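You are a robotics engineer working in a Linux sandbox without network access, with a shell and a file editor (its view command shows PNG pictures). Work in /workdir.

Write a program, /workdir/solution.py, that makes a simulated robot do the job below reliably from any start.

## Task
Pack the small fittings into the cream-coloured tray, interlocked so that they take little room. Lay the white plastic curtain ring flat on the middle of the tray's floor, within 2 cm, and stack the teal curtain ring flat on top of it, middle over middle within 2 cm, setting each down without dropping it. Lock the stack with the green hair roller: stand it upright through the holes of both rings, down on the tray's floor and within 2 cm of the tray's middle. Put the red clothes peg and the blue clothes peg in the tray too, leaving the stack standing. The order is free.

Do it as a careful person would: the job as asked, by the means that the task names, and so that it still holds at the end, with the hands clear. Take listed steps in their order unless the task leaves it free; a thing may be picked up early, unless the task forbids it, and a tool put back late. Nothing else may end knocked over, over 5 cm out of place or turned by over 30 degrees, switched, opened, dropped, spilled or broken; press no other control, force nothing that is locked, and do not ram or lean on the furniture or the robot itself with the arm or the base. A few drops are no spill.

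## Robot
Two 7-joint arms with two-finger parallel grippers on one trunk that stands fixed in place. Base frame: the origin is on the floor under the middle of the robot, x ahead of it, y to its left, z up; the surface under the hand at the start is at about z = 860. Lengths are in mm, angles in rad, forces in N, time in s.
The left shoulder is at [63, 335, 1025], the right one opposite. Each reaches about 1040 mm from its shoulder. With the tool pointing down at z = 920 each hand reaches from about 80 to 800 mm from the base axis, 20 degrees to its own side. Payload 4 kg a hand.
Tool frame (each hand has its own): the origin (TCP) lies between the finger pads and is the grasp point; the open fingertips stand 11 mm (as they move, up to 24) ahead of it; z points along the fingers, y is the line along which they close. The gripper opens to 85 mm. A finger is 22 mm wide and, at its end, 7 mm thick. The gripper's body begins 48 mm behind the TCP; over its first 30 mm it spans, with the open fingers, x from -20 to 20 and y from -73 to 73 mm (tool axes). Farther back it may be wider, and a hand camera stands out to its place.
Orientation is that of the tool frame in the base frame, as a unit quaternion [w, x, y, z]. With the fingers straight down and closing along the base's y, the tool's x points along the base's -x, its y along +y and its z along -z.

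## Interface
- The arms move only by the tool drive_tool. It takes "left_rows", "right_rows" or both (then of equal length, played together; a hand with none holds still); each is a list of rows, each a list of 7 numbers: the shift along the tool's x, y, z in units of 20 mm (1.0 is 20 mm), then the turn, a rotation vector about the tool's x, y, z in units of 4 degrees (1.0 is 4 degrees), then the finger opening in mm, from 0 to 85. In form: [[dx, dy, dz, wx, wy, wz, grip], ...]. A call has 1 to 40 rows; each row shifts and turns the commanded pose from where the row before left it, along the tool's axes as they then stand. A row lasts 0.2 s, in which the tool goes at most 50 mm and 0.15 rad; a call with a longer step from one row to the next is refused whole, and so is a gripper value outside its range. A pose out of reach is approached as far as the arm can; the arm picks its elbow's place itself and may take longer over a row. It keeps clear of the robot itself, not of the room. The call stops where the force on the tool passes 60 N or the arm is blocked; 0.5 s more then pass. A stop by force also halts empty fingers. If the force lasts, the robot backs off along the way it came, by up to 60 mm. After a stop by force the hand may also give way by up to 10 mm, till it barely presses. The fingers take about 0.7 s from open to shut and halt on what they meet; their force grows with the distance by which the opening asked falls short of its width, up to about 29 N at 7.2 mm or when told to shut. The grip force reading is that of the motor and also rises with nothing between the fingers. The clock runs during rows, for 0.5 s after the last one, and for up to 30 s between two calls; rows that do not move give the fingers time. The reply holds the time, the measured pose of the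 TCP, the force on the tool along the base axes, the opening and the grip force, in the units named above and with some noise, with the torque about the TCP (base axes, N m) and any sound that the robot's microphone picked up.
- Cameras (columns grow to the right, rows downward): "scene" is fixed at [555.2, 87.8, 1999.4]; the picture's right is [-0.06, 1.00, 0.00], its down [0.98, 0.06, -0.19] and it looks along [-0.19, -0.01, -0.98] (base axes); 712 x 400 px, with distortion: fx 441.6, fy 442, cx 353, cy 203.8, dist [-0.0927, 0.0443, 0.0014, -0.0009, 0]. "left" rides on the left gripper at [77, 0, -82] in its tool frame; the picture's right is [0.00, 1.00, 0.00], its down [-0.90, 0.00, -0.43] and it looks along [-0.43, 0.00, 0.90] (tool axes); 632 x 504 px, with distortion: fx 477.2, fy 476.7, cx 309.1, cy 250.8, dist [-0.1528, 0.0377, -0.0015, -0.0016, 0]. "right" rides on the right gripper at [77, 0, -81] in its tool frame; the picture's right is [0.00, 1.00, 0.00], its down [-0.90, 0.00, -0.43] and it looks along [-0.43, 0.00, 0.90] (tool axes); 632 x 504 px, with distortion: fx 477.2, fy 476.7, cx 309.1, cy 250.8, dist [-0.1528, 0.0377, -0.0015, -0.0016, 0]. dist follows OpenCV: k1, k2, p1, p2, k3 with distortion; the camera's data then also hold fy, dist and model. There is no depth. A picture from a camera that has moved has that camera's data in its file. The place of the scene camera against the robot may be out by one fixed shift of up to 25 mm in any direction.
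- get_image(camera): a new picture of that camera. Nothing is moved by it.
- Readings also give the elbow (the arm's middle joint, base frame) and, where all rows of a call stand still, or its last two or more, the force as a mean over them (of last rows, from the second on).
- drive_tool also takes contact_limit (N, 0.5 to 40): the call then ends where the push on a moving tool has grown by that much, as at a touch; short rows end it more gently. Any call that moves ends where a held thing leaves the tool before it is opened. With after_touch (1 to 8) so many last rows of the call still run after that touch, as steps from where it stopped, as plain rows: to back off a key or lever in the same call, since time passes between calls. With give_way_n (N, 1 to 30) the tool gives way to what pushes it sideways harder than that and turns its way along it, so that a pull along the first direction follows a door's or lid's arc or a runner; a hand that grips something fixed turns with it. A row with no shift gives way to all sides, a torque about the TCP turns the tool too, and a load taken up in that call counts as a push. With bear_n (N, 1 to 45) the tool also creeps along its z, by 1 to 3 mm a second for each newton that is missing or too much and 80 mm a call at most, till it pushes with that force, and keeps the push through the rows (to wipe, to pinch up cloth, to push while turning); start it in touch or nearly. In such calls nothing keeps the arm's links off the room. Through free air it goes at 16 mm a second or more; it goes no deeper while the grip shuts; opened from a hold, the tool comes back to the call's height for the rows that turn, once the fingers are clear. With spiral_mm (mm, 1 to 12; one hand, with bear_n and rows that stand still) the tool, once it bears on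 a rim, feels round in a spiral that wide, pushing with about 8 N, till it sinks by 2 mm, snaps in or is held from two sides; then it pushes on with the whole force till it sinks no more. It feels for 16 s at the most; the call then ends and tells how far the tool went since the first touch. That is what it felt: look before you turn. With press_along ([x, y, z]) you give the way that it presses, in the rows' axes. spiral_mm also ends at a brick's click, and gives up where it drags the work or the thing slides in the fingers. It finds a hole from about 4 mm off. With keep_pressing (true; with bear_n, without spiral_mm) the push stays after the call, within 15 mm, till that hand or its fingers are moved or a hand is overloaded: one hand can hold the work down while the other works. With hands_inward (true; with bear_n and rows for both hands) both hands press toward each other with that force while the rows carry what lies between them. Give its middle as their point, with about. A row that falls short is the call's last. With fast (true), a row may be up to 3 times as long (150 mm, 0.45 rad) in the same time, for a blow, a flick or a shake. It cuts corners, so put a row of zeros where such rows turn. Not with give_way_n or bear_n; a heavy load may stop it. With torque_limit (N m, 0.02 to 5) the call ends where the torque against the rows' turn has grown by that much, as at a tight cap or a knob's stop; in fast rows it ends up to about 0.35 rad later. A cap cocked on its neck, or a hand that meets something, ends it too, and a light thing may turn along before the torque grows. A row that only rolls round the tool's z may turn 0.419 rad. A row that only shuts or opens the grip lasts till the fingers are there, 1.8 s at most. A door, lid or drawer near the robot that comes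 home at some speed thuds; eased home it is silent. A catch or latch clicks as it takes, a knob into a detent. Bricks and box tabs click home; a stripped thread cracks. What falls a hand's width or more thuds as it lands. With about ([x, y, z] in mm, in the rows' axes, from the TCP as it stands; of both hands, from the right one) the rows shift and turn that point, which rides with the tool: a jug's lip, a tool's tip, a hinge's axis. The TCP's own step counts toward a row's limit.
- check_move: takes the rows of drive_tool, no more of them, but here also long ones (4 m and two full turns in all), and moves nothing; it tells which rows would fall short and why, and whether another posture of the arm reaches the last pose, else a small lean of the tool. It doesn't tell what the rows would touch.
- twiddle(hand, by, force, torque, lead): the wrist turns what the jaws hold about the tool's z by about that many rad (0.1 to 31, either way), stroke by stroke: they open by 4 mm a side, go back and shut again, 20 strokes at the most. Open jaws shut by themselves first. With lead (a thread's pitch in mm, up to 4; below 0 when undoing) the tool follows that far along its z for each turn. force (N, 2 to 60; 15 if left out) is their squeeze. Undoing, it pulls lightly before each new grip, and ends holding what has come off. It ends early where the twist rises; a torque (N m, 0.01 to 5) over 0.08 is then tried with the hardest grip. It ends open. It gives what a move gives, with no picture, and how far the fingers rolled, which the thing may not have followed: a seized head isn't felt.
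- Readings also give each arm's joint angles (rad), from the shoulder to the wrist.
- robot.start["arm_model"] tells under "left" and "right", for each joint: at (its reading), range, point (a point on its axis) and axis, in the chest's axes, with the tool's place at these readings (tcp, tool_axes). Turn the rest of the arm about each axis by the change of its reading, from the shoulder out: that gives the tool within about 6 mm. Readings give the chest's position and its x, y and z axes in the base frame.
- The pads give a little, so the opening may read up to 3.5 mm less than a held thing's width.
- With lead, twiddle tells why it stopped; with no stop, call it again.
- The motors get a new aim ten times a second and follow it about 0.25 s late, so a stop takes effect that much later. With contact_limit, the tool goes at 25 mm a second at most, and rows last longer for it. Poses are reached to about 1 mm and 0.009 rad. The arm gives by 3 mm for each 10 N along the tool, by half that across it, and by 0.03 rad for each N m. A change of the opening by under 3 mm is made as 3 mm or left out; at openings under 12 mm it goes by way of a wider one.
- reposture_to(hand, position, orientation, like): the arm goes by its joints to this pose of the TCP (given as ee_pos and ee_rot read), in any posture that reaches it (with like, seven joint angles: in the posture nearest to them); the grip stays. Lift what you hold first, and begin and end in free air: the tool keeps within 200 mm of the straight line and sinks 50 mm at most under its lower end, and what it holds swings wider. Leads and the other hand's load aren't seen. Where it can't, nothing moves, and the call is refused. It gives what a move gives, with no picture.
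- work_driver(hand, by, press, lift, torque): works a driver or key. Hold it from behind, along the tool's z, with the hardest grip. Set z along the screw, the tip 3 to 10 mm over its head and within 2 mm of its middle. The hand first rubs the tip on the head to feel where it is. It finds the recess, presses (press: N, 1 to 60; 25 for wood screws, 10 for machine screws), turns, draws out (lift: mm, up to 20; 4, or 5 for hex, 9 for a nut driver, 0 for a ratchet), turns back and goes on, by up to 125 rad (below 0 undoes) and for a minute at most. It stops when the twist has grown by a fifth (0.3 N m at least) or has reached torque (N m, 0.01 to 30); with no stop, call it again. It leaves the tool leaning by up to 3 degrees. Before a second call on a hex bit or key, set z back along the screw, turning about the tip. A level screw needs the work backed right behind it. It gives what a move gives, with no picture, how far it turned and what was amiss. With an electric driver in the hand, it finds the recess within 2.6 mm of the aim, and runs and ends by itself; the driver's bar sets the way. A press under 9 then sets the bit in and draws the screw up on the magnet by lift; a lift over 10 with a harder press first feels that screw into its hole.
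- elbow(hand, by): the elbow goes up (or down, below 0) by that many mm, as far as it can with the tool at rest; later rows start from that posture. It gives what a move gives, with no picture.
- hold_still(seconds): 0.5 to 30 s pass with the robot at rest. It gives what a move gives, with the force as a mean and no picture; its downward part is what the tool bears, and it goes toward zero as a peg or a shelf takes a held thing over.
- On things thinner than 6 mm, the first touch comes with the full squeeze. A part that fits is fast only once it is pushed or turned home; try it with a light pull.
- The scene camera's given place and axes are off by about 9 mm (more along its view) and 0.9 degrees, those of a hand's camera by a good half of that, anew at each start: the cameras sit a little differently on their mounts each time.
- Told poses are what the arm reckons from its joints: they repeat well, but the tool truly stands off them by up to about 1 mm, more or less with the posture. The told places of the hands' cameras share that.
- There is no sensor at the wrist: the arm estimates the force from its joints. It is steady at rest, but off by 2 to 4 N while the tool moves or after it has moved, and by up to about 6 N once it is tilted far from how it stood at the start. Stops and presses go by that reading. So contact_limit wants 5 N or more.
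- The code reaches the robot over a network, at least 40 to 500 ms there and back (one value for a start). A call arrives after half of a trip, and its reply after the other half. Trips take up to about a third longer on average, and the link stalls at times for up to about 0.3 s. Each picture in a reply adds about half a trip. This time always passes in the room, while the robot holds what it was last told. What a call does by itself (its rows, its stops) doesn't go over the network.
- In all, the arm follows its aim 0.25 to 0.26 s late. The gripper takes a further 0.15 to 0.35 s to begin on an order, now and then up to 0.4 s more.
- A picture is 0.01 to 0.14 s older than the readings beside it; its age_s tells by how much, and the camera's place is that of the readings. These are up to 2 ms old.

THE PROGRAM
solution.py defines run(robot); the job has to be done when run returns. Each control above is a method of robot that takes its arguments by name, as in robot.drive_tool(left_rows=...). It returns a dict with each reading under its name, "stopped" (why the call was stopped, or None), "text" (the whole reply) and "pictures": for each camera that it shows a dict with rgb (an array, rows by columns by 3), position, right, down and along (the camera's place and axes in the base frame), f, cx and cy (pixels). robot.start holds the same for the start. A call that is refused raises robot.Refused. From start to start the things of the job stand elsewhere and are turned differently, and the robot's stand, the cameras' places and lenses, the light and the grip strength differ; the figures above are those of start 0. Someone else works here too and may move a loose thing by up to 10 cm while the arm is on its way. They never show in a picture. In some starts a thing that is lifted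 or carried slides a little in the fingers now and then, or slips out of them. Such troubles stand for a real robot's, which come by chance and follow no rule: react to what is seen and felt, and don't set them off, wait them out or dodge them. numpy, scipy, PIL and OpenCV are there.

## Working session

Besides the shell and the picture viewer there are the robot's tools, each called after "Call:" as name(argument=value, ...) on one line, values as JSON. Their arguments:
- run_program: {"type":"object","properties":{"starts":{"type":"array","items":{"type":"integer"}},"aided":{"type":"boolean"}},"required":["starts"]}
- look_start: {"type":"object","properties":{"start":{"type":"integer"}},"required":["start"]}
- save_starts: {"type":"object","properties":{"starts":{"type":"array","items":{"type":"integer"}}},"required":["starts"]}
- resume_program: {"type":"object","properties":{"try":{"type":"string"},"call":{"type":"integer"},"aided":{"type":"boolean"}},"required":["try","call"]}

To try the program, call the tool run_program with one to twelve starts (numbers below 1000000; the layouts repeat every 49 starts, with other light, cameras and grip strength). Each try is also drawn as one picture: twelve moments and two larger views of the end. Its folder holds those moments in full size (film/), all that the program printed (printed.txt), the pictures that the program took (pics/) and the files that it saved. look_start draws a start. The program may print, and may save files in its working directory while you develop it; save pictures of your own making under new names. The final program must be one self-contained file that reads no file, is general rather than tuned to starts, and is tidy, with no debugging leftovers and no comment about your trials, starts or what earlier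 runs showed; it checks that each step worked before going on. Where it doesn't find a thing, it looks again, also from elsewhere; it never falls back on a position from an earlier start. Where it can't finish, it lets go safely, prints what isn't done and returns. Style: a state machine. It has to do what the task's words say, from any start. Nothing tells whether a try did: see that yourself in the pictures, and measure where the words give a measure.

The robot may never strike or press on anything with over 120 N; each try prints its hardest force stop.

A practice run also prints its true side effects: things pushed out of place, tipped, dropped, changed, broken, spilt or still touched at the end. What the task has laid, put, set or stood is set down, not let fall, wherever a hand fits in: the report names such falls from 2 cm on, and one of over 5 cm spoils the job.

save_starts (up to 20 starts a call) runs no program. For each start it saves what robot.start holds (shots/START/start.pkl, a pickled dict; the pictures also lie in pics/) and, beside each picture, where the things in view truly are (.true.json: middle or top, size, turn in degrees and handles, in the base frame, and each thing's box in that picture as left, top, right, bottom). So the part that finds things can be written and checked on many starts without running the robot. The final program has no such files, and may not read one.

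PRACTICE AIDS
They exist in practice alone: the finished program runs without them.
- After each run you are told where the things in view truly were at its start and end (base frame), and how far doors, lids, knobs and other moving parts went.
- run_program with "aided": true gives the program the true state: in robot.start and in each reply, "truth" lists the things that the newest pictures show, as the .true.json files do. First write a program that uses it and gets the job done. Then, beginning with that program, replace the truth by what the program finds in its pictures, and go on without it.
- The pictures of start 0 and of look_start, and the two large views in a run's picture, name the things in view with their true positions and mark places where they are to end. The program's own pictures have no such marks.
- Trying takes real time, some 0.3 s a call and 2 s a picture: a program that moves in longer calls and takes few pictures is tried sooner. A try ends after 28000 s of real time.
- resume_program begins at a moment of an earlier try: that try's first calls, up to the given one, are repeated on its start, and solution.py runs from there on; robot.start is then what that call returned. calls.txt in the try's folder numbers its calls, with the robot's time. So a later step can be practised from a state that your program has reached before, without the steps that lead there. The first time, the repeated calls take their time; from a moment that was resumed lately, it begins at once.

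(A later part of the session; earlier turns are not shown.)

```bash
cd /workdir; mkdir -p dev view; cat > dev/summ.py <<'E'
import json,glob,pickle,sys
for s in range(49):
    try: d=pickle.load(open(f'shots/{s}/start.pkl','rb'))
    except: continue
    T={}
    print('==',s,d['left_ee_pos'],d['right_ee_pos'],d['pictures']['scene']['position'],d['pictures']['scene']['along'],d['pictures']['scene']['rgb'].shape,d['pictures']['scene']['f'],d['pictures']['left']['rgb'].shape,d['pictures']['left']['f'])
    for c in ['scene','left','right']:
        for t in json.load(open(f'shots/{s}/pics/000_{c}.true.json'))['things']:
            if t['name']=='peg jaw' or 'centre' not in t: continue
            T.setdefault((t['name'],tuple(t['centre'])),[t,[]])[1].append(c[0])
    for k,(t,c) in sorted(T.items()):
        print('   ',k,t.get('size'),t.get('yaw'),t.get('tilt'),t.get('foot_top_z'),''.join(c))
E
python3 dev/summ.py
```

```text
== 0 [347.8, 144.0, 1187.8] [355.2, -124.1, 1158.2] [ 555.2   87.8 1999.4] [-0.1857 -0.0104 -0.9826] (400, 712, 3) 441.6 (504, 632, 3) 477.2
    ('bath sponge', (630.0, -250.0, 876.0)) None None None None slr
    ('clothes peg', (433.0, -196.0, 866.0)) [72.0, 8.0, 12.0] -64.0 0 [860.0, 872.0] slr
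    ('clothes peg', (500.0, -426.0, 866.0)) [72.0, 8.0, 12.0] -50.0 0 [860.0, 872.0] slr
    ('curtain ring', (527.0, -152.0, 866.0)) [54.0, 47.0, 12.0] -85.0 0 [860.0, 872.0] slr
    ('curtain ring', (593.0, 364.0, 866.0)) [54.0, 47.0, 12.0] 170.0 0 [860.0, 872.0] slr
    ('hair roller', (485.0, 563.0, 891.0)) [28.0, 24.0, 62.0] -11.0 0 [860.0, 922.0] slr
    ('sorting tray', (400.0, 17.0, 882.0)) [170.0, 200.0, 45.0] 80.0 0 [860.0, 905.0] slr
    ('wax tin', (670.0, 250.0, 895.0)) [86.0, 86.0, 70.0] -90.0 0 [860.0, 930.0] slr
== 1 [456.8, -51.0, 1143.0] [332.7, -429.1, 1195.7] [ 264.8  -97.1 1975. ] [ 0.0908 -0.0295 -0.9954] (400, 712, 3) 376.0 (504, 632, 3) 477.2
    ('bath sponge', (630.0, -250.0, 876.0)) None None None None slr
    ('clothes peg', (319.0, -470.0, 866.0)) [72.0, 8.0, 12.0] 28.0 0 [860.0, 872.0] slr
    ('clothes peg', (442.0, -557.0, 866.0)) [72.0, 8.0, 12.0] -68.0 0 [860.0, 872.0] slr
    ('curtain ring', (422.0, -316.0, 866.0)) [54.0, 47.0, 12.0] 177.0 0 [860.0, 872.0] slr
    ('curtain ring', (569.0, 299.0, 866.0)) [54.0, 47.0, 12.0] -26.0 0 [860.0, 872.0] slr
    ('electric toothbrush', (750.0, -130.0, 971.0)) [31.0, 31.0, 222.0] -90.0 0 [860.0, 1082.0] slr
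    ('hair roller', (336.0, 92.0, 891.0)) [28.0, 24.0, 62.0] -117.0 0 [860.0, 922.0] slr
    ('rechargeable battery', (680.0, -160.0, 885.0)) [14.0, 14.0, 50.0] -90.0 0 [860.0, 910.0] slr
    ('rechargeable battery', (680.0, -96.0, 885.0)) [14.0, 14.0, 50.0] -90.0 0 [860.0, 910.0] slr
    ('rechargeable battery', (700.0, -128.0, 885.0)) [14.0, 14.0, 50.0] -90.0 0 [860.0, 910.0] slr
    ('rechargeable battery', (700.0, -64.0, 885.0)) [14.0, 14.0, 50.0] -90.0 0 [860.0, 910.0] slr
    ('sorting tray', (444.0, -173.0, 882.0)) [170.0, 200.0, 45.0] -77.0 0 [860.0, 905.0] slr
    ('wax tin', (670.0, 250.0, 895.0)) [86.0, 86.0, 70.0] -90.0 0 [860.0, 930.0] slr
== 2 [370.1, 66.6, 1162.8] [412.6, -203.4, 1162.5] [ 512.3   21.7 1978.7] [-0.1601 -0.01   -0.9871] (400, 712, 3) 430.7 (504, 632, 3) 477.2
    ('bath sponge', (580.0, -200.0, 876.0)) None None None None slr
    ('clothes peg', (308.0, -252.0, 866.0)) [72.0, 8.0, 12.0] -81.0 0 [860.0, 872.0] slr
    ('clothes peg', (448.0, -327.0, 866.0)) [72.0, 8.0, 12.0] 141.0 0 [860.0, 872.0] slr
    ('curtain ring', (493.0, -444.0, 866.0)) [54.0, 47.0, 12.0] -96.0 0 [860.0, 872.0] slr
    ('curtain ring', (668.0, 207.0, 866.0)) [54.0, 47.0, 12.0] 173.0 0 [860.0, 872.0] slr
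    ('electric toothbrush', (700.0, -80.0, 971.0)) [31.0, 31.0, 222.0] -90.0 0 [860.0, 1082.0] slr
    ('hair roller', (420.0, 442.0, 891.0)) [28.0, 24.0, 62.0] 151.0 0 [860.0, 922.0] slr
    ('rechargeable battery', (630.0, -25.0, 885.0)) [14.0, 14.0, 50.0] -90.0 0 [860.0, 910.0] slr
    ('rechargeable battery', (630.0, 39.0, 885.0)) [14.0, 14.0, 50.0] -90.0 0 [860.0, 910.0] slr
    ('rechargeable battery', (650.0, 7.0, 885.0)) [14.0, 14.0, 50.0] -90.0 0 [860.0, 910.0] slr
    ('rechargeable battery', (650.0, 71.0, 885.0)) [14.0, 14.0, 50.0] -90.0 0 [860.0, 910.0] slr
    ('sorting tray', (397.0, -56.0, 882.0)) [170.0, 200.0, 45.0] 112.0 0 [860.0, 905.0] slr
    ('wax tin', (620.0, 300.0, 895.0)) [86.0, 86.0, 70.0] -90.0 0 [860.0, 930.0] slr
== 3 [459.7, -1.9, 1157.6] [399.8, -428.2, 1141.7] [ 388.6  -56.2 2237.6] [-0.0378 -0.0973 -0.9945] (400, 712, 3) 497.9 (504, 632, 3) 477.2
    ('bath sponge', (630.0, -300.0, 876.0)) None None None None slr
    ('clothes peg', (330.0, -333.0, 866.0)) [72.0, 8.0, 12.0] 112.0 0 [860.0, 872.0] slr
    ('clothes peg', (345.0, -508.0, 866.0)) [72.0, 8.0, 12.0] -74.0 0 [860.0, 872.0] slr
    ('curtain ring', (512.0, -554.0, 866.0)) [54.0, 47.0, 12.0] -154.0 0 [860.0, 872.0] slr
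    ('curtain ring', (544.0, 120.0, 866.0)) [54.0, 47.0, 12.0] 111.0 0 [860.0, 872.0] slr
    ('electric toothbrush', (750.0, -180.0, 971.0)) [31.0, 31.0, 222.0] -90.0 0 [860.0, 1082.0] slr
    ('hair roller', (354.0, -66.0, 891.0)) [28.0, 24.0, 62.0] -27.0 0 [860.0, 922.0] slr
    ('rechargeable battery', (680.0, -153.0, 885.0)) [14.0, 14.0, 50.0] -90.0 0 [860.0, 910.0] slr
    ('rechargeable battery', (680.0, -89.0, 885.0)) [14.0, 14.0, 50.0] -90.0 0 [860.0, 910.0] slr
    ('rechargeable battery', (700.0, -121.0, 885.0)) [14.0, 14.0, 50.0] -90.0 0 [860.0, 910.0] slr
    ('rechargeable battery', (700.0, -57.0, 885.0)) [14.0, 14.0, 50.0] -90.0 0 [860.0, 910.0] slr
    ('sorting tray', (509.0, -80.0, 882.0)) [170.0, 200.0, 45.0] -155.0 0 [860.0, 905.0] slr
    ('wax tin', (670.0, 200.0, 895.0)) [86.0, 86.0, 70.0] -90.0 0 [860.0, 930.0] slr
== 4 [348.7, 141.7, 1184.5] [438.8, -137.8, 1133.8] [ 215.   60. 1958.] [ 0.0128  0.0398 -0.9991] (400, 712, 3) 340.1 (504, 632, 3) 477.2
    ('bath sponge', (580.0, -200.0, 876.0)) None None None None slr
    ('clothes peg', (261.0, -289.0, 866.0)) [72.0, 8.0, 12.0] -20.0 0 [860.0, 872.0] slr
    ('clothes peg', (441.0, -335.0, 866.0)) [72.0, 8.0, 12.0] 44.0 0 [860.0, 872.0] slr
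    ('curtain ring', (516.0, 493.0, 866.0)) [54.0, 47.0, 12.0] -61.0 0 [860.0, 872.0] slr
    ('curtain ring', (579.0, 22.0, 866.0)) [54.0, 47.0, 12.0] -13.0 0 [860.0, 872.0] slr
    ('electric toothbrush', (700.0, -80.0, 971.0)) [31.0, 31.0, 222.0] -90.0 0 [860.0, 1082.0] slr
    ('hair roller', (384.0, 529.0, 891.0)) [28.0, 24.0, 62.0] 144.0 0 [860.0, 922.0] slr
    ('rechargeable battery', (630.0, 31.0, 885.0)) [14.0, 14.0, 50.0] -90.0 0 [860.0, 910.0] slr
    ('rechargeable battery', (630.0, 95.0, 885.0)) [14.0, 14.0, 50.0] -90.0 0 [860.0, 910.0] slr
    ('rechargeable battery', (650.0, 63.0, 885.0)) [14.0, 14.0, 50.0] -90.0 0 [860.0, 910.0] slr
    ('rechargeable battery', (650.0, 127.0, 885.0)) [14.0, 14.0, 50.0] -90.0 0 [860.0, 910.0] slr
    ('sorting tray', (398.0, -130.0, 882.0)) [170.0, 200.0, 45.0] 149.0 0 [860.0, 905.0] slr
    ('wax tin', (620.0, 300.0, 895.0)) [86.0, 86.0, 70.0] -90.0 0 [860.0, 930.0] slr
== 5 [459.6, -10.2, 1184.3] [370.3, -397.3, 1204.0] [ 525.4 -341.9 1914.5] [-0.1156  0.2123 -0.9703] (400, 712, 3) 349.2 (504, 632, 3) 477.2
    ('bath sponge', (580.0, -250.0, 876.0)) None None None None slr
    ('clothes peg', (281.0, -266.0, 866.0)) [72.0, 8.0, 12.0] 21.0 0 [860.0, 872.0] slr
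    ('clothes peg', (478.0, -425.0, 866.0)) [72.0, 8.0, 12.0] -101.0 0 [860.0, 872.0] slr
    ('curtain ring', (367.0, 121.0, 866.0)) [54.0, 47.0, 12.0] -87.0 0 [860.0, 872.0] slr
    ('curtain ring', (370.0, -571.0, 866.0)) [54.0, 47.0, 12.0] -21.0 0 [860.0, 872.0] slr
    ('electric toothbrush', (700.0, -130.0, 971.0)) [31.0, 31.0, 222.0] -90.0 0 [860.0, 1082.0] slr
    ('hair roller', (518.0, 260.0, 891.0)) [28.0, 24.0, 62.0] -118.0 0 [860.0, 922.0] slr
    ('rechargeable battery', (630.0, -151.0, 885.0)) [14.0, 14.0, 50.0] -90.0 0 [860.0, 910.0] slr
    ('rechargeable battery', (630.0, -87.0, 885.0)) [14.0, 14.0, 50.0] -90.0 0 [860.0, 910.0] slr
    ('rechargeable battery', (650.0, -119.0, 885.0)) [14.0, 14.0, 50.0] -90.0 0 [860.0, 910.0] slr
    ('rechargeable battery', (650.0, -55.0, 885.0)) [14.0, 14.0, 50.0] -90.0 0 [860.0, 910.0] slr
    ('sorting tray', (346.0, -69.0, 882.0)) [170.0, 200.0, 45.0] -101.0 0 [860.0, 905.0] slr
    ('wax tin', (620.0, 250.0, 895.0)) [86.0, 86.0, 70.0] -90.0 0 [860.0, 930.0] slr
== 6 [375.5, -25.7, 1226.2] [345.7, -419.1, 1190.6] [ 620.7 -208.2 2009.3] [-0.2362  0.0207 -0.9715] (400, 712, 3) 491.7 (504, 632, 3) 477.2
    ('bath sponge', (580.0, -250.0, 876.0)) None None None None slr
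    ('clothes peg', (333.0, -575.0, 866.0)) [72.0, 8.0, 12.0] 45.0 0 [860.0, 872.0] slr
    ('clothes peg', (402.0, -374.0, 866.0)) [72.0, 8.0, 12.0] 156.0 0 [860.0, 872.0] slr
    ('curtain ring', (318.0, -445.0, 866.0)) [54.0, 47.0, 12.0] 72.0 0 [860.0, 872.0] slr
    ('curtain ring', (672.0, 77.0, 866.0)) [54.0, 47.0, 12.0] -146.0 0 [860.0, 872.0] slr
    ('electric toothbrush', (700.0, -130.0, 971.0)) [31.0, 31.0, 222.0] -90.0 0 [860.0, 1082.0] slr
    ('hair roller', (280.0, 237.0, 891.0)) [28.0, 24.0, 62.0] 100.0 0 [860.0, 922.0] slr
    ('rechargeable battery', (630.0, -139.0, 885.0)) [14.0, 14.0, 50.0] -90.0 0 [860.0, 910.0] slr
    ('rechargeable battery', (630.0, -75.0, 885.0)) [14.0, 14.0, 50.0] -90.0 0 [860.0, 910.0] slr
    ('rechargeable battery', (650.0, -107.0, 885.0)) [14.0, 14.0, 50.0] -90.0 0 [860.0, 910.0] slr
    ('rechargeable battery', (650.0, -43.0, 885.0)) [14.0, 14.0, 50.0] -90.0 0 [860.0, 910.0] slr
    ('sorting tray', (447.0, -45.0, 882.0)) [170.0, 200.0, 45.0] -144.0 0 [860.0, 905.0] slr
== 7 [437.5, 322.3, 1118.0] [455.7, -60.7, 1134.2] [ 240.3  -75.3 1941. ] [ 0.02    0.0021 -0.9998] (400, 712, 3) 497.9 (504, 632, 3) 477.2
    ('bath sponge', (580.0, -200.0, 876.0)) None None None None slr
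    ('clothes peg', (314.0, -380.0, 866.0)) [72.0, 8.0, 12.0] 117.0 0 [860.0, 872.0] slr
    ('clothes peg', (390.0, -39.0, 866.0)) [72.0, 8.0, 12.0] 168.0 0 [860.0, 872.0] slr
    ('curtain ring', (265.0, 357.0, 866.0)) [54.0, 47.0, 12.0] 84.0 0 [860.0, 872.0] slr
    ('curtain ring', (492.0, -188.0, 866.0)) [54.0, 47.0, 12.0] -148.0 0 [860.0, 872.0] slr
    ('electric toothbrush', (700.0, -80.0, 971.0)) [31.0, 31.0, 222.0] -90.0 0 [860.0, 1082.0] slr
    ('hair roller', (464.0, 410.0, 891.0)) [28.0, 24.0, 62.0] -14.0 0 [860.0, 922.0] slr
    ('nail polish bottle', (610.0, 400.0, 896.0)) [29.0, 29.0, 72.0] -70.0 0 [860.0, 932.0] slr
    ('rechargeable battery', (557.0, 74.0, 885.0)) [14.0, 14.0, 50.0] -90.0 0 [860.0, 910.0] slr
    ('rechargeable battery', (557.0, 138.0, 885.0)) [14.0, 14.0, 50.0] -90.0 0 [860.0, 910.0] slr
    ('rechargeable battery', (577.0, 106.0, 885.0)) [14.0, 14.0, 50.0] -90.0 0 [860.0, 910.0] slr
    ('rechargeable battery', (577.0, 170.0, 885.0)) [14.0, 14.0, 50.0] -90.0 0 [860.0, 910.0] slr
    ('sorting tray', (366.0, 213.0, 882.0)) [170.0, 200.0, 45.0] 87.0 0 [860.0, 905.0] slr
    ('wax tin', (620.0, 300.0, 895.0)) [86.0, 86.0, 70.0] -90.0 0 [860.0, 930.0] slr
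== 8 [351.8, 132.5, 1188.4] [399.6, -227.5, 1129.7] [ 624.   179.5 1896.6] [-0.2858 -0.1723 -0.9427] (400, 712, 3) 370.0 (504, 632, 3) 477.2
    ('bath sponge', (630.0, -250.0, 876.0)) None None None None slr
    ('clothes peg', (353.0, -311.0, 866.0)) [72.0, 8.0, 12.0] 83.0 0 [860.0, 872.0] slr
    ('clothes peg', (607.0, -176.0, 866.0)) [72.0, 8.0, 12.0] -177.0 0 [860.0, 872.0] slr
    ('curtain ring', (418.0, -410.0, 866.0)) [54.0, 47.0, 12.0] 1.0 0 [860.0, 872.0] slr
    ('curtain ring', (507.0, 441.0, 866.0)) [54.0, 47.0, 12.0] -159.0 0 [860.0, 872.0] slr
    ('electric toothbrush', (750.0, -130.0, 971.0)) [31.0, 31.0, 222.0] -90.0 0 [860.0, 1082.0] slr
    ('hair roller', (343.0, 389.0, 891.0)) [28.0, 24.0, 62.0] -114.0 0 [860.0, 922.0] slr
    ('rechargeable battery', (680.0, -19.0, 885.0)) [14.0, 14.0, 50.0] -90.0 0 [860.0, 910.0] slr
    ('sorting tray', (368.0, -29.0, 882.0)) [170.0, 200.0, 45.0] 168.0 0 [860.0, 905.0] slr
    ('wax tin', (670.0, 250.0, 895.0)) [86.0, 86.0, 70.0] -90.0 0 [860.0, 930.0] slr
== 9 [540.8, 54.6, 1096.0] [321.4, -195.1, 1201.5] [ -39.7  -14.3 1815. ] [ 0.3918 -0.0401 -0.9192] (400, 712, 3) 497.9 (504, 632, 3) 477.2
    ('battery charger switch', (782.0, 6.0, 880.0)) None None None None slr
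    ('clothes peg', (293.0, -244.0, 866.0)) [72.0, 8.0, 12.0] -168.0 0 [860.0, 872.0] slr
    ('clothes peg', (430.0, -352.0, 866.0)) [72.0, 8.0, 12.0] 153.0 0 [860.0, 872.0] slr
    ('curtain ring', (295.0, 213.0, 866.0)) [54.0, 47.0, 12.0] 170.0 0 [860.0, 872.0] slr
    ('curtain ring', (300.0, -302.0, 866.0)) [54.0, 47.0, 12.0] 4.0 0 [860.0, 872.0] slr
    ('electric toothbrush', (700.0, -130.0, 971.0)) [31.0, 31.0, 222.0] -90.0 0 [860.0, 1082.0] slr
    ('hair roller', (435.0, 289.0, 891.0)) [28.0, 24.0, 62.0] -78.0 0 [860.0, 922.0] slr
    ('rechargeable battery', (630.0, -82.0, 885.0)) [14.0, 14.0, 50.0] -90.0 0 [860.0, 910.0] slr
    ('rechargeable battery', (630.0, -18.0, 885.0)) [14.0, 14.0, 50.0] -90.0 0 [860.0, 910.0] slr
    ('rechargeable battery', (650.0, -50.0, 885.0)) [14.0, 14.0, 50.0] -90.0 0 [860.0, 910.0] slr
    ('rechargeable battery', (650.0, 14.0, 885.0)) [14.0, 14.0, 50.0] -90.0 0 [860.0, 910.0] slr
    ('sorting tray', (389.0, -82.0, 882.0)) [170.0, 200.0, 45.0] 65.0 0 [860.0, 905.0] slr
    ('wax tin', (620.0, 250.0, 895.0)) [86.0, 86.0, 70.0] -90.0 0 [860.0, 930.0] slr
    ('wax warmer dial', (723.0, 240.0, 903.0)) None None None None slr
== 10 [448.9, 98.6, 1126.9] [399.0, -228.1, 1159.7] [7.6900e+01 5.0000e-01 1.8652e+03] [ 0.264  -0.0537 -0.963 ] (400, 712, 3) 497.9 (504, 632, 3) 477.2
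    ('bath sponge', (580.0, -250.0, 876.0)) None None None None slr
    ('clothes peg', (311.0, -433.0, 866.0)) [72.0, 8.0, 12.0] 147.0 0 [860.0, 872.0] slr
    ('clothes peg', (319.0, -288.0, 866.0)) [72.0, 8.0, 12.0] -76.0 0 [860.0, 872.0] slr
    ('curtain ring', (264.0, 293.0, 866.0)) [54.0, 47.0, 12.0] -177.0 0 [860.0, 872.0] slr
    ('curtain ring', (380.0, -277.0, 866.0)) [54.0, 47.0, 12.0] 130.0 0 [860.0, 872.0] slr
    ('hair roller', (506.0, 280.0, 891.0)) [28.0, 24.0, 62.0] -138.0 0 [860.0, 922.0] slr
    ('rechargeable battery', (545.0, 24.0, 885.0)) [14.0, 14.0, 50.0] -90.0 0 [860.0, 910.0] slr
    ('rechargeable battery', (545.0, 88.0, 885.0)) [14.0, 14.0, 50.0] -90.0 0 [860.0, 910.0] slr
    ('rechargeable battery', (565.0, 56.0, 885.0)) [14.0, 14.0, 50.0] -90.0 0 [860.0, 910.0] slr
    ('rechargeable battery', (565.0, 120.0, 885.0)) [14.0, 14.0, 50.0] -90.0 0 [860.0, 910.0] slr
    ('sorting tray', (399.0, -20.0, 882.0)) [170.0, 200.0, 45.0] 79.0 0 [860.0, 905.0] slr
    ('wax tin', (620.0, 250.0, 895.0)) [86.0, 86.0, 70.0] -90.0 0 [860.0, 930.0] slr
    ('wax warmer dial', (723.0, 240.0, 903.0)) None None None None slr
== 11 [458.7, -25.9, 1150.4] [343.1, -421.6, 1212.7] [ -55.5  363.4 2226.3] [ 0.2453 -0.2866 -0.9261] (400, 712, 3) 411.1 (504, 632, 3) 477.2
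    ('bath sponge', (530.0, -250.0, 876.0)) None None None None slr
    ('battery charger switch', (732.0, 6.0, 880.0)) None None None None slr
    ('clothes peg', (348.0, -406.0, 866.0)) [72.0, 8.0, 12.0] 21.0 0 [860.0, 872.0] slr
    ('clothes peg', (421.0, -487.0, 866.0)) [72.0, 8.0, 12.0] -158.0 0 [860.0, 872.0] slr
    ('curtain ring', (310.0, -517.0, 866.0)) [54.0, 47.0, 12.0] -165.0 0 [860.0, 872.0] slr
    ('curtain ring', (320.0, 35.0, 866.0)) [54.0, 47.0, 12.0] 34.0 0 [860.0, 872.0] slr
    ('electric toothbrush', (650.0, -130.0, 971.0)) [31.0, 31.0, 222.0] -90.0 0 [860.0, 1082.0] slr
    ('hair roller', (294.0, 300.0, 891.0)) [28.0, 24.0, 62.0] 29.0 0 [860.0, 922.0] slr
    ('rechargeable battery', (580.0, -138.0, 885.0)) [14.0, 14.0, 50.0] -90.0 0 [860.0, 910.0] slr
    ('rechargeable battery', (580.0, -74.0, 885.0)) [14.0, 14.0, 50.0] -90.0 0 [860.0, 910.0] slr
    ('rechargeable battery', (600.0, -106.0, 885.0)) [14.0, 14.0, 50.0] -90.0 0 [860.0, 910.0] slr
    ('rechargeable battery', (600.0, -42.0, 885.0)) [14.0, 14.0, 50.0] -90.0 0 [860.0, 910.0] slr
< truncated lines 161-247 >
...6.0, 70.0] -90.0 0 [860.0, 930.0] slr
== 18 [369.5, 73.1, 1152.2] [331.0, -319.3, 1203.7] [ 320.6  188.3 1905.5] [-0.0292 -0.2277 -0.9733] (400, 712, 3) 355.7 (504, 632, 3) 477.2
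    ('bath sponge', (530.0, -250.0, 876.0)) None None None None slr
    ('clothes peg', (360.0, -416.0, 866.0)) [72.0, 8.0, 12.0] 88.0 0 [860.0, 872.0] slr
    ('clothes peg', (440.0, -284.0, 866.0)) [72.0, 8.0, 12.0] 160.0 0 [860.0, 872.0] slr
    ('curtain ring', (222.0, -343.0, 866.0)) [54.0, 47.0, 12.0] -149.0 0 [860.0, 872.0] slr
    ('curtain ring', (430.0, 312.0, 866.0)) [54.0, 47.0, 12.0] -50.0 0 [860.0, 872.0] slr
    ('electric toothbrush', (650.0, -130.0, 971.0)) [31.0, 31.0, 222.0] -90.0 0 [860.0, 1082.0] slr
    ('hair roller', (262.0, 319.0, 891.0)) [28.0, 24.0, 62.0] -14.0 0 [860.0, 922.0] slr
    ('rechargeable battery', (580.0, -166.0, 885.0)) [14.0, 14.0, 50.0] -90.0 0 [860.0, 910.0] slr
    ('rechargeable battery', (580.0, -102.0, 885.0)) [14.0, 14.0, 50.0] -90.0 0 [860.0, 910.0] slr
    ('rechargeable battery', (600.0, -134.0, 885.0)) [14.0, 14.0, 50.0] -90.0 0 [860.0, 910.0] slr
    ('rechargeable battery', (600.0, -70.0, 885.0)) [14.0, 14.0, 50.0] -90.0 0 [860.0, 910.0] slr
    ('sorting tray', (264.0, -110.0, 882.0)) [170.0, 200.0, 45.0] 96.0 0 [860.0, 905.0] slr
    ('wax tin', (570.0, 250.0, 895.0)) [86.0, 86.0, 70.0] -90.0 0 [860.0, 930.0] slr
== 19 [344.9, 149.9, 1211.0] [419.6, -186.4, 1147.6] [ 600.4  -56.2 1947.9] [-0.2054 -0.0033 -0.9787] (400, 712, 3) 497.9 (504, 632, 3) 477.2
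    ('bath sponge', (630.0, -250.0, 876.0)) None None None None slr
    ('clothes peg', (457.0, -190.0, 866.0)) [72.0, 8.0, 12.0] 53.0 0 [860.0, 872.0] slr
    ('clothes peg', (547.0, -272.0, 866.0)) [72.0, 8.0, 12.0] -80.0 0 [860.0, 872.0] slr
    ('curtain ring', (457.0, 436.0, 866.0)) [54.0, 47.0, 12.0] -125.0 0 [860.0, 872.0] slr
    ('curtain ring', (478.0, -448.0, 866.0)) [54.0, 47.0, 12.0] -25.0 0 [860.0, 872.0] slr
    ('electric toothbrush', (750.0, -130.0, 971.0)) [31.0, 31.0, 222.0] -90.0 0 [860.0, 1082.0] slr
    ('hair roller', (360.0, 318.0, 891.0)) [28.0, 24.0, 62.0] 94.0 0 [860.0, 922.0] slr
    ('rechargeable battery', (680.0, -21.0, 885.0)) [14.0, 14.0, 50.0] -90.0 0 [860.0, 910.0] slr
    ('rechargeable battery', (680.0, 43.0, 885.0)) [14.0, 14.0, 50.0] -90.0 0 [860.0, 910.0] slr
    ('rechargeable battery', (700.0, 11.0, 885.0)) [14.0, 14.0, 50.0] -90.0 0 [860.0, 910.0] slr
    ('sorting tray', (520.0, 62.0, 882.0)) [170.0, 200.0, 45.0] 15.0 0 [860.0, 905.0] slr
== 20 [353.4, 295.1, 1187.8] [373.8, -43.3, 1134.8] [ 833.7  -42.6 2213.3] [-0.3732  0.1836 -0.9094] (400, 712, 3) 497.9 (504, 632, 3) 477.2
    ('bath sponge', (580.0, -200.0, 876.0)) None None None None slr
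    ('clothes peg', (267.0, -161.0, 866.0)) [72.0, 8.0, 12.0] -113.0 0 [860.0, 872.0] slr
    ('clothes peg', (315.0, -84.0, 866.0)) [72.0, 8.0, 12.0] 147.0 0 [860.0, 872.0] slr
    ('curtain ring', (404.0, -93.0, 866.0)) [54.0, 47.0, 12.0] -133.0 0 [860.0, 872.0] slr
    ('curtain ring', (695.0, 488.0, 866.0)) [54.0, 47.0, 12.0] 172.0 0 [860.0, 872.0] slr
    ('electric toothbrush', (700.0, -80.0, 971.0)) [31.0, 31.0, 222.0] -90.0 0 [860.0, 1082.0] slr
    ('hair roller', (269.0, 207.0, 891.0)) [28.0, 24.0, 62.0] -111.0 0 [860.0, 922.0] slr
    ('nail polish bottle', (610.0, 400.0, 896.0)) [29.0, 29.0, 72.0] -70.0 0 [860.0, 932.0] slr
    ('rechargeable battery', (630.0, 136.0, 885.0)) [14.0, 14.0, 50.0] -90.0 0 [860.0, 910.0] slr
    ('rechargeable battery', (630.0, 200.0, 885.0)) [14.0, 14.0, 50.0] -90.0 0 [860.0, 910.0] slr
    ('rechargeable battery', (650.0, 168.0, 885.0)) [14.0, 14.0, 50.0] -90.0 0 [860.0, 910.0] slr
    ('sorting tray', (427.0, 106.0, 882.0)) [170.0, 200.0, 45.0] 121.0 0 [860.0, 905.0] slr
    ('wax tin', (620.0, 300.0, 895.0)) [86.0, 86.0, 70.0] -90.0 0 [860.0, 930.0] slr
== 21 [451.1, 92.5, 1096.1] [394.1, -236.9, 1128.2] [ 563.1 -284.8 2222.5] [-0.1587  0.1732 -0.972 ] (400, 712, 3) 497.9 (504, 632, 3) 477.2
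    ('bath sponge', (580.0, -250.0, 876.0)) None None None None slr
    ('clothes peg', (327.0, -346.0, 866.0)) [72.0, 8.0, 12.0] 101.0 0 [860.0, 872.0] slr
    ('clothes peg', (473.0, -402.0, 866.0)) [72.0, 8.0, 12.0] 84.0 0 [860.0, 872.0] slr
    ('curtain ring', (393.0, -245.0, 866.0)) [54.0, 47.0, 12.0] -86.0 0 [860.0, 872.0] slr
    ('curtain ring', (517.0, 195.0, 866.0)) [54.0, 47.0, 12.0] 2.0 0 [860.0, 872.0] slr
    ('hair roller', (470.0, 348.0, 891.0)) [28.0, 24.0, 62.0] -18.0 0 [860.0, 922.0] slr
    ('rechargeable battery', (553.0, 24.0, 885.0)) [14.0, 14.0, 50.0] -90.0 0 [860.0, 910.0] slr
    ('rechargeable battery', (553.0, 88.0, 885.0)) [14.0, 14.0, 50.0] -90.0 0 [860.0, 910.0] slr
    ('rechargeable battery', (573.0, 56.0, 885.0)) [14.0, 14.0, 50.0] -90.0 0 [860.0, 910.0] slr
    ('rechargeable battery', (573.0, 120.0, 885.0)) [14.0, 14.0, 50.0] -90.0 0 [860.0, 910.0] slr
    ('sorting tray', (327.0, 64.0, 882.0)) [170.0, 200.0, 45.0] -36.0 0 [860.0, 905.0] slr
    ('wax tin', (620.0, 250.0, 895.0)) [86.0, 86.0, 70.0] -90.0 0 [860.0, 930.0] slr
    ('wax warmer dial', (723.0, 240.0, 903.0)) None None None None slr
== 22 [379.5, 261.1, 1194.9] [446.2, -110.3, 1095.8] [ 117.   268.5 1944.9] [ 0.1671 -0.2068 -0.964 ] (400, 712, 3) 404.9 (504, 632, 3) 477.2
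    ('bath sponge', (530.0, -200.0, 876.0)) None None None None slr
    ('clothes peg', (273.0, -74.0, 866.0)) [72.0, 8.0, 12.0] 34.0 0 [860.0, 872.0] slr
    ('clothes peg', (361.0, -253.0, 866.0)) [72.0, 8.0, 12.0] -9.0 0 [860.0, 872.0] slr
    ('curtain ring', (263.0, -336.0, 866.0)) [54.0, 47.0, 12.0] 77.0 0 [860.0, 872.0] slr
    ('curtain ring', (331.0, 498.0, 866.0)) [54.0, 47.0, 12.0] 60.0 0 [860.0, 872.0] slr
    ('electric toothbrush', (650.0, -80.0, 971.0)) [31.0, 31.0, 222.0] -90.0 0 [860.0, 1082.0] slr
    ('hair roller', (457.0, 461.0, 891.0)) [28.0, 24.0, 62.0] 54.0 0 [860.0, 922.0] slr
    ('rechargeable battery', (518.0, 74.0, 885.0)) [14.0, 14.0, 50.0] -90.0 0 [860.0, 910.0] slr
    ('rechargeable battery', (518.0, 138.0, 885.0)) [14.0, 14.0, 50.0] -90.0 0 [860.0, 910.0] slr
    ('rechargeable battery', (538.0, 106.0, 885.0)) [14.0, 14.0, 50.0] -90.0 0 [860.0, 910.0] slr
    ('rechargeable battery', (538.0, 170.0, 885.0)) [14.0, 14.0, 50.0] -90.0 0 [860.0, 910.0] slr
    ('sorting tray', (364.0, 90.0, 882.0)) [170.0, 200.0, 45.0] -56.0 0 [860.0, 905.0] slr
    ('wax tin', (570.0, 300.0, 895.0)) [86.0, 86.0, 70.0] -90.0 0 [860.0, 930.0] slr
== 23 [376.0, -10.9, 1226.2] [379.3, -499.2, 1127.7] [ 433.8 -119.8 1927.2] [-0.073   0.0236 -0.997 ] (400, 712, 3) 497.9 (504, 632, 3) 477.2
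    ('bath sponge', (630.0, -250.0, 876.0)) None None None None slr
    ('clothes peg', (385.0, -552.0, 866.0)) [72.0, 8.0, 12.0] -162.0 0 [860.0, 872.0] slr
    ('clothes peg', (473.0, -494.0, 866.0)) [72.0, 8.0, 12.0] 160.0 0 [860.0, 872.0] slr
    ('curtain ring', (316.0, -418.0, 866.0)) [54.0, 47.0, 12.0] 97.0 0 [860.0, 872.0] slr
    ('curtain ring', (578.0, 65.0, 866.0)) [54.0, 47.0, 12.0] -154.0 0 [860.0, 872.0] slr
    ('glass cloth', (702.0, -482.0, 863.0)) None None None None slr
    ('hair roller', (526.0, 193.0, 891.0)) [28.0, 24.0, 62.0] 78.0 0 [860.0, 922.0] slr
    ('sorting tray', (432.0, -177.0, 882.0)) [170.0, 200.0, 45.0] 3.0 0 [860.0, 905.0] slr
== 24 [438.8, 137.9, 1130.8] [412.6, -201.0, 1158.3] [ 539.3 -232.7 2200.4] [-0.2263  0.1497 -0.9625] (400, 712, 3) 497.9 (504, 632, 3) 477.2
    ('bath sponge', (630.0, -300.0, 876.0)) None None None None slr
    ('clothes peg', (335.0, -276.0, 866.0)) [72.0, 8.0, 12.0] -49.0 0 [860.0, 872.0] slr
    ('clothes peg', (367.0, -400.0, 866.0)) [72.0, 8.0, 12.0] -45.0 0 [860.0, 872.0] slr
    ('curtain ring', (488.0, -173.0, 866.0)) [54.0, 47.0, 12.0] -152.0 0 [860.0, 872.0] slr
    ('curtain ring', (503.0, 267.0, 866.0)) [54.0, 47.0, 12.0] -62.0 0 [860.0, 872.0] slr
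    ('hair roller', (351.0, 197.0, 891.0)) [28.0, 24.0, 62.0] -22.0 0 [860.0, 922.0] slr
    ('nail polish bottle', (660.0, 300.0, 896.0)) [29.0, 29.0, 72.0] -70.0 0 [860.0, 932.0] slr
    ('rechargeable battery', (643.0, -26.0, 885.0)) [14.0, 14.0, 50.0] -90.0 0 [860.0, 910.0] slr
    ('rechargeable battery', (643.0, 38.0, 885.0)) [14.0, 14.0, 50.0] -90.0 0 [860.0, 910.0] slr
    ('rechargeable battery', (663.0, 6.0, 885.0)) [14.0, 14.0, 50.0] -90.0 0 [860.0, 910.0] slr
    ('rechargeable battery', (663.0, 70.0, 885.0)) [14.0, 14.0, 50.0] -90.0 0 [860.0, 910.0] slr
    ('sorting tray', (433.0, -23.0, 882.0)) [170.0, 200.0, 45.0] 82.0 0 [860.0, 905.0] slr
    ('wax tin', (670.0, 200.0, 895.0)) [86.0, 86.0, 70.0] -90.0 0 [860.0, 930.0] slr
== 25 [440.6, 131.1, 1095.9] [363.5, -282.2, 1169.6] [ 616.8 -125.7 1933.8] [-0.2207 -0.0137 -0.9753] (400, 712, 3) 449.0 (504, 632, 3) 477.2
    ('bath sponge', (630.0, -250.0, 876.0)) None None None None slr
    ('clothes peg', (361.0, -518.0, 866.0)) [72.0, 8.0, 12.0] 148.0 0 [860.0, 872.0] slr
    ('clothes peg', (544.0, -337.0, 866.0)) [72.0, 8.0, 12.0] 174.0 0 [860.0, 872.0] slr
    ('curtain ring', (461.0, 325.0, 866.0)) [54.0, 47.0, 12.0] 144.0 0 [860.0, 872.0] slr
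    ('curtain ring', (704.0, -294.0, 866.0)) [54.0, 47.0, 12.0] -15.0 0 [860.0, 872.0] slr
    ('hair roller', (516.0, 159.0, 891.0)) [28.0, 24.0, 62.0] 79.0 0 [860.0, 922.0] slr
    ('nail polish bottle', (660.0, 350.0, 896.0)) [29.0, 29.0, 72.0] -70.0 0 [860.0, 932.0] slr
    ('rechargeable battery', (680.0, -98.0, 885.0)) [14.0, 14.0, 50.0] -90.0 0 [860.0, 910.0] slr
    ('rechargeable battery', (700.0, -130.0, 885.0)) [14.0, 14.0, 50.0] -90.0 0 [860.0, 910.0] slr
    ('rechargeable battery', (700.0, -66.0, 885.0)) [14.0, 14.0, 50.0] -90.0 0 [860.0, 910.0] slr
    ('sorting tray', (373.0, 50.0, 882.0)) [170.0, 200.0, 45.0] -5.0 0 [860.0, 905.0] slr
    ('wax tin', (670.0, 250.0, 895.0)) [86.0, 86.0, 70.0] -90.0 0 [860.0, 930.0] slr
    ('wax warmer dial', (773.0, 240.0, 903.0)) None None None None slr
== 26 [458.6, 30.3, 1167.8] [416.9, -440.7, 1154.6] [  92.3 -376.2 1877.5] [ 0.2465  0.2789 -0.9281] (400, 712, 3) 447.0 (504, 632, 3) 477.2
    ('bath sponge', (580.0, -250.0, 876.0)) None None None None slr
    ('clothes peg', (290.0, -356.0, 866.0)) [72.0, 8.0, 12.0] 145.0 0 [860.0, 872.0] slr
    ('clothes peg', (459.0, -527.0, 866.0)) [72.0, 8.0, 12.0] 170.0 0 [860.0, 872.0] slr
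    ('curtain ring', (316.0, -476.0, 866.0)) [54.0, 47.0, 12.0] -58.0 0 [860.0, 872.0] slr
    ('curtain ring', (563.0, 40.0, 866.0)) [54.0, 47.0, 12.0] 142.0 0 [860.0, 872.0] slr
    ('electric toothbrush', (700.0, -130.0, 971.0)) [31.0, 31.0, 222.0] -90.0 0 [860.0, 1082.0] slr
    ('glass cloth', (652.0, -482.0, 863.0)) None None None None slr
    ('hair roller', (315.0, 181.0, 891.0)) [28.0, 24.0, 62.0] 24.0 0 [860.0, 922.0] slr
    ('rechargeable battery', (630.0, -103.0, 885.0)) [14.0, 14.0, 50.0] -90.0 0 [860.0, 910.0] slr
    ('rechargeable battery', (650.0, -135.0, 885.0)) [14.0, 14.0, 50.0] -90.0 0 [860.0, 910.0] slr
    ('rechargeable battery', (650.0, -71.0, 885.0)) [14.0, 14.0, 50.0] -90.0 0 [860.0, 910.0] slr
    ('sorting tray', (352.0, 21.0, 882.0)) [170.0, 200.0, 45.0] 46.0 0 [860.0, 905.0] slr
    ('wax tin', (620.0, 250.0, 895.0)) [86.0, 86.0, 70.0] -90.0 0 [860.0, 930.0] slr
== 27 [375.6, -18.6, 1225.8] [386.9, -381.4, 1158.3] [ 461.1   62.5 1907.6] [-0.1882 -0.2371 -0.9531] (400, 712, 3) 352.2 (504, 632, 3) 477.2
    ('bath sponge', (580.0, -250.0, 876.0)) None None None None slr
    ('clothes peg', (267.0, -586.0, 866.0)) [72.0, 8.0, 12.0] -110.0 0 [860.0, 872.0] slr
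    ('clothes peg', (323.0, -402.0, 866.0)) [72.0, 8.0, 12.0] -106.0 0 [860.0, 872.0] slr
    ('curtain ring', (345.0, -293.0, 866.0)) [54.0, 47.0, 12.0] -4.0 0 [860.0, 872.0] slr
    ('curtain ring', (513.0, 144.0, 866.0)) [54.0, 47.0, 12.0] -157.0 0 [860.0, 872.0] slr
    ('glass cloth', (652.0, -482.0, 863.0)) None None None None slr
    ('hair roller', (262.0, 117.0, 891.0)) [28.0, 24.0, 62.0] 175.0 0 [860.0, 922.0] slr
    ('rechargeable battery', (630.0, -157.0, 885.0)) [14.0, 14.0, 50.0] -90.0 0 [860.0, 910.0] slr
    ('rechargeable battery', (630.0, -93.0, 885.0)) [14.0, 14.0, 50.0] -90.0 0 [860.0, 910.0] slr
    ('rechargeable battery', (650.0, -61.0, 885.0)) [14.0, 14.0, 50.0] -90.0 0 [860.0, 910.0] slr
    ('sorting tray', (394.0, -26.0, 882.0)) [170.0, 200.0, 45.0] 14.0 0 [860.0, 905.0] slr
== 28 [358.9, 113.8, 1161.0] [388.0, -246.9, 1150.1] [ 472.   100.3 1957.9] [-0.1131 -0.2082 -0.9715] (400, 712, 3) 299.0 (504, 632, 3) 477.2
    ('bath sponge', (580.0, -250.0, 876.0)) None None None None slr
    ('clothes peg', (423.0, -494.0, 866.0)) [72.0, 8.0, 12.0] 119.0 0 [860.0, 872.0] slr
    ('clothes peg', (566.0, -157.0, 866.0)) [72.0, 8.0, 12.0] 23.0 0 [860.0, 872.0] slr
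    ('curtain ring', (291.0, -341.0, 866.0)) [54.0, 47.0, 12.0] -3.0 0 [860.0, 872.0] slr
    ('curtain ring', (394.0, 413.0, 866.0)) [54.0, 47.0, 12.0] 95.0 0 [860.0, 872.0] slr
    ('electric toothbrush', (700.0, -130.0, 971.0)) [31.0, 31.0, 222.0] -90.0 0 [860.0, 1082.0] slr
    ('hair roller', (347.0, 199.0, 891.0)) [28.0, 24.0, 62.0] 129.0 0 [860.0, 922.0] slr
    ('rechargeable battery', (630.0, -10.0, 885.0)) [14.0, 14.0, 50.0] -90.0 0 [860.0, 910.0] slr
    ('rechargeable battery', (630.0, 54.0, 885.0)) [14.0, 14.0, 50.0] -90.0 0 [860.0, 910.0] slr
    ('rechargeable battery', (650.0, 22.0, 885.0)) [14.0, 14.0, 50.0] -90.0 0 [860.0, 910.0] slr
    ('rechargeable battery', (650.0, 86.0, 885.0)) [14.0, 14.0, 50.0] -90.0 0 [860.0, 910.0] slr
    ('sorting tray', (328.0, 11.0, 882.0)) [170.0, 200.0, 45.0] -116.0 0 [860.0, 905.0] slr
    ('wax tin', (620.0, 250.0, 895.0)) [86.0, 86.0, 70.0] -90.0 0 [860.0, 930.0] slr
== 29 [453.4, 75.3, 1096.1] [396.2, -233.9, 1131.2] [ 150.5 -102.9 1872.6] [ 0.1679 -0.0174 -0.9857] (400, 712, 3) 383.0 (504, 632, 3) 477.2
    ('bath sponge', (530.0, -200.0, 876.0)) None None None None slr
    ('clothes peg', (209.0, -375.0, 866.0)) [72.0, 8.0, 12.0] -38.0 0 [860.0, 872.0] slr
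    ('clothes peg', (383.0, -319.0, 866.0)) [72.0, 8.0, 12.0] -111.0 0 [860.0, 872.0] slr
    ('curtain ring', (259.0, -289.0, 866.0)) [54.0, 47.0, 12.0] -18.0 0 [860.0, 872.0] slr
    ('curtain ring', (377.0, 200.0, 866.0)) [54.0, 47.0, 12.0] 147.0 0 [860.0, 872.0] slr
    ('electric toothbrush', (650.0, -80.0, 971.0)) [31.0, 31.0, 222.0] -90.0 0 [860.0, 1082.0] slr
    ('hair roller', (330.0, 297.0, 891.0)) [28.0, 24.0, 62.0] 62.0 0 [860.0, 922.0] slr
    ('rechargeable battery', (580.0, 42.0, 885.0)) [14.0, 14.0, 50.0] -90.0 0 [860.0, 910.0] slr
    ('rechargeable battery', (580.0, 106.0, 885.0)) [14.0, 14.0, 50.0] -90.0 0 [860.0, 910.0] slr
    ('rechargeable battery', (600.0, 74.0, 885.0)) [14.0, 14.0, 50.0] -90.0 0 [860.0, 910.0] slr
    ('rechargeable battery', (600.0, 138.0, 885.0)) [14.0, 14.0, 50.0] -90.0 0 [860.0, 910.0] slr
    ('sorting tray', (425.0, 17.0, 882.0)) [170.0, 200.0, 45.0] -151.0 0 [860.0, 905.0] slr
    ('wax tin', (570.0, 300.0, 895.0)) [86.0, 86.0, 70.0] -90.0 0 [860.0, 930.0] slr
```

```bash
cd /workdir; cat > dev/mont.py <<'E'
import sys,cv2,numpy as np
def mont(files,out,cols=2,scale=1.0,labels=None):
    ims=[cv2.imread(f) if isinstance(f,str) else f for f in files]
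    ims=[cv2.resize(i,None,fx=scale,fy=scale,interpolation=cv2.INTER_AREA if scale<1 else cv2.INTER_CUBIC) for i in ims]
    h=max(i.shape[0] for i in ims); w=max(i.shape[1] for i in ims)
    rows=(len(ims)+cols-1)//cols
    M=np.zeros((rows*h,cols*w,3),np.uint8)
    for k,i in enumerate(ims):
        r,c=divmod(k,cols); M[r*h:r*h+i.shape[0],c*w:c*w+i.shape[1]]=i
        if labels: cv2.putText(M,str(labels[k]),(c*w+4,r*h+16),cv2.FONT_HERSHEY_SIMPLEX,0.5,(0,255,255),1,cv2.LINE_AA)
    cv2.imwrite(out,M)
if __name__=='__main__':
    mont(sys.argv[4:],sys.argv[1],int(sys.argv[2]),float(sys.argv[3]),labels=[f[-24:] for f in sys.argv[4:]])
E
python3 dev/mont.py view/a.png 2 1 shots/{1,2,3,4,5,6}/pics/000_scene.png;python3 dev/mont.py view/b.png 2 1 shots/{7,8,9,10,11,12}/pics/000_scene.png
```

```text
(no output)
```

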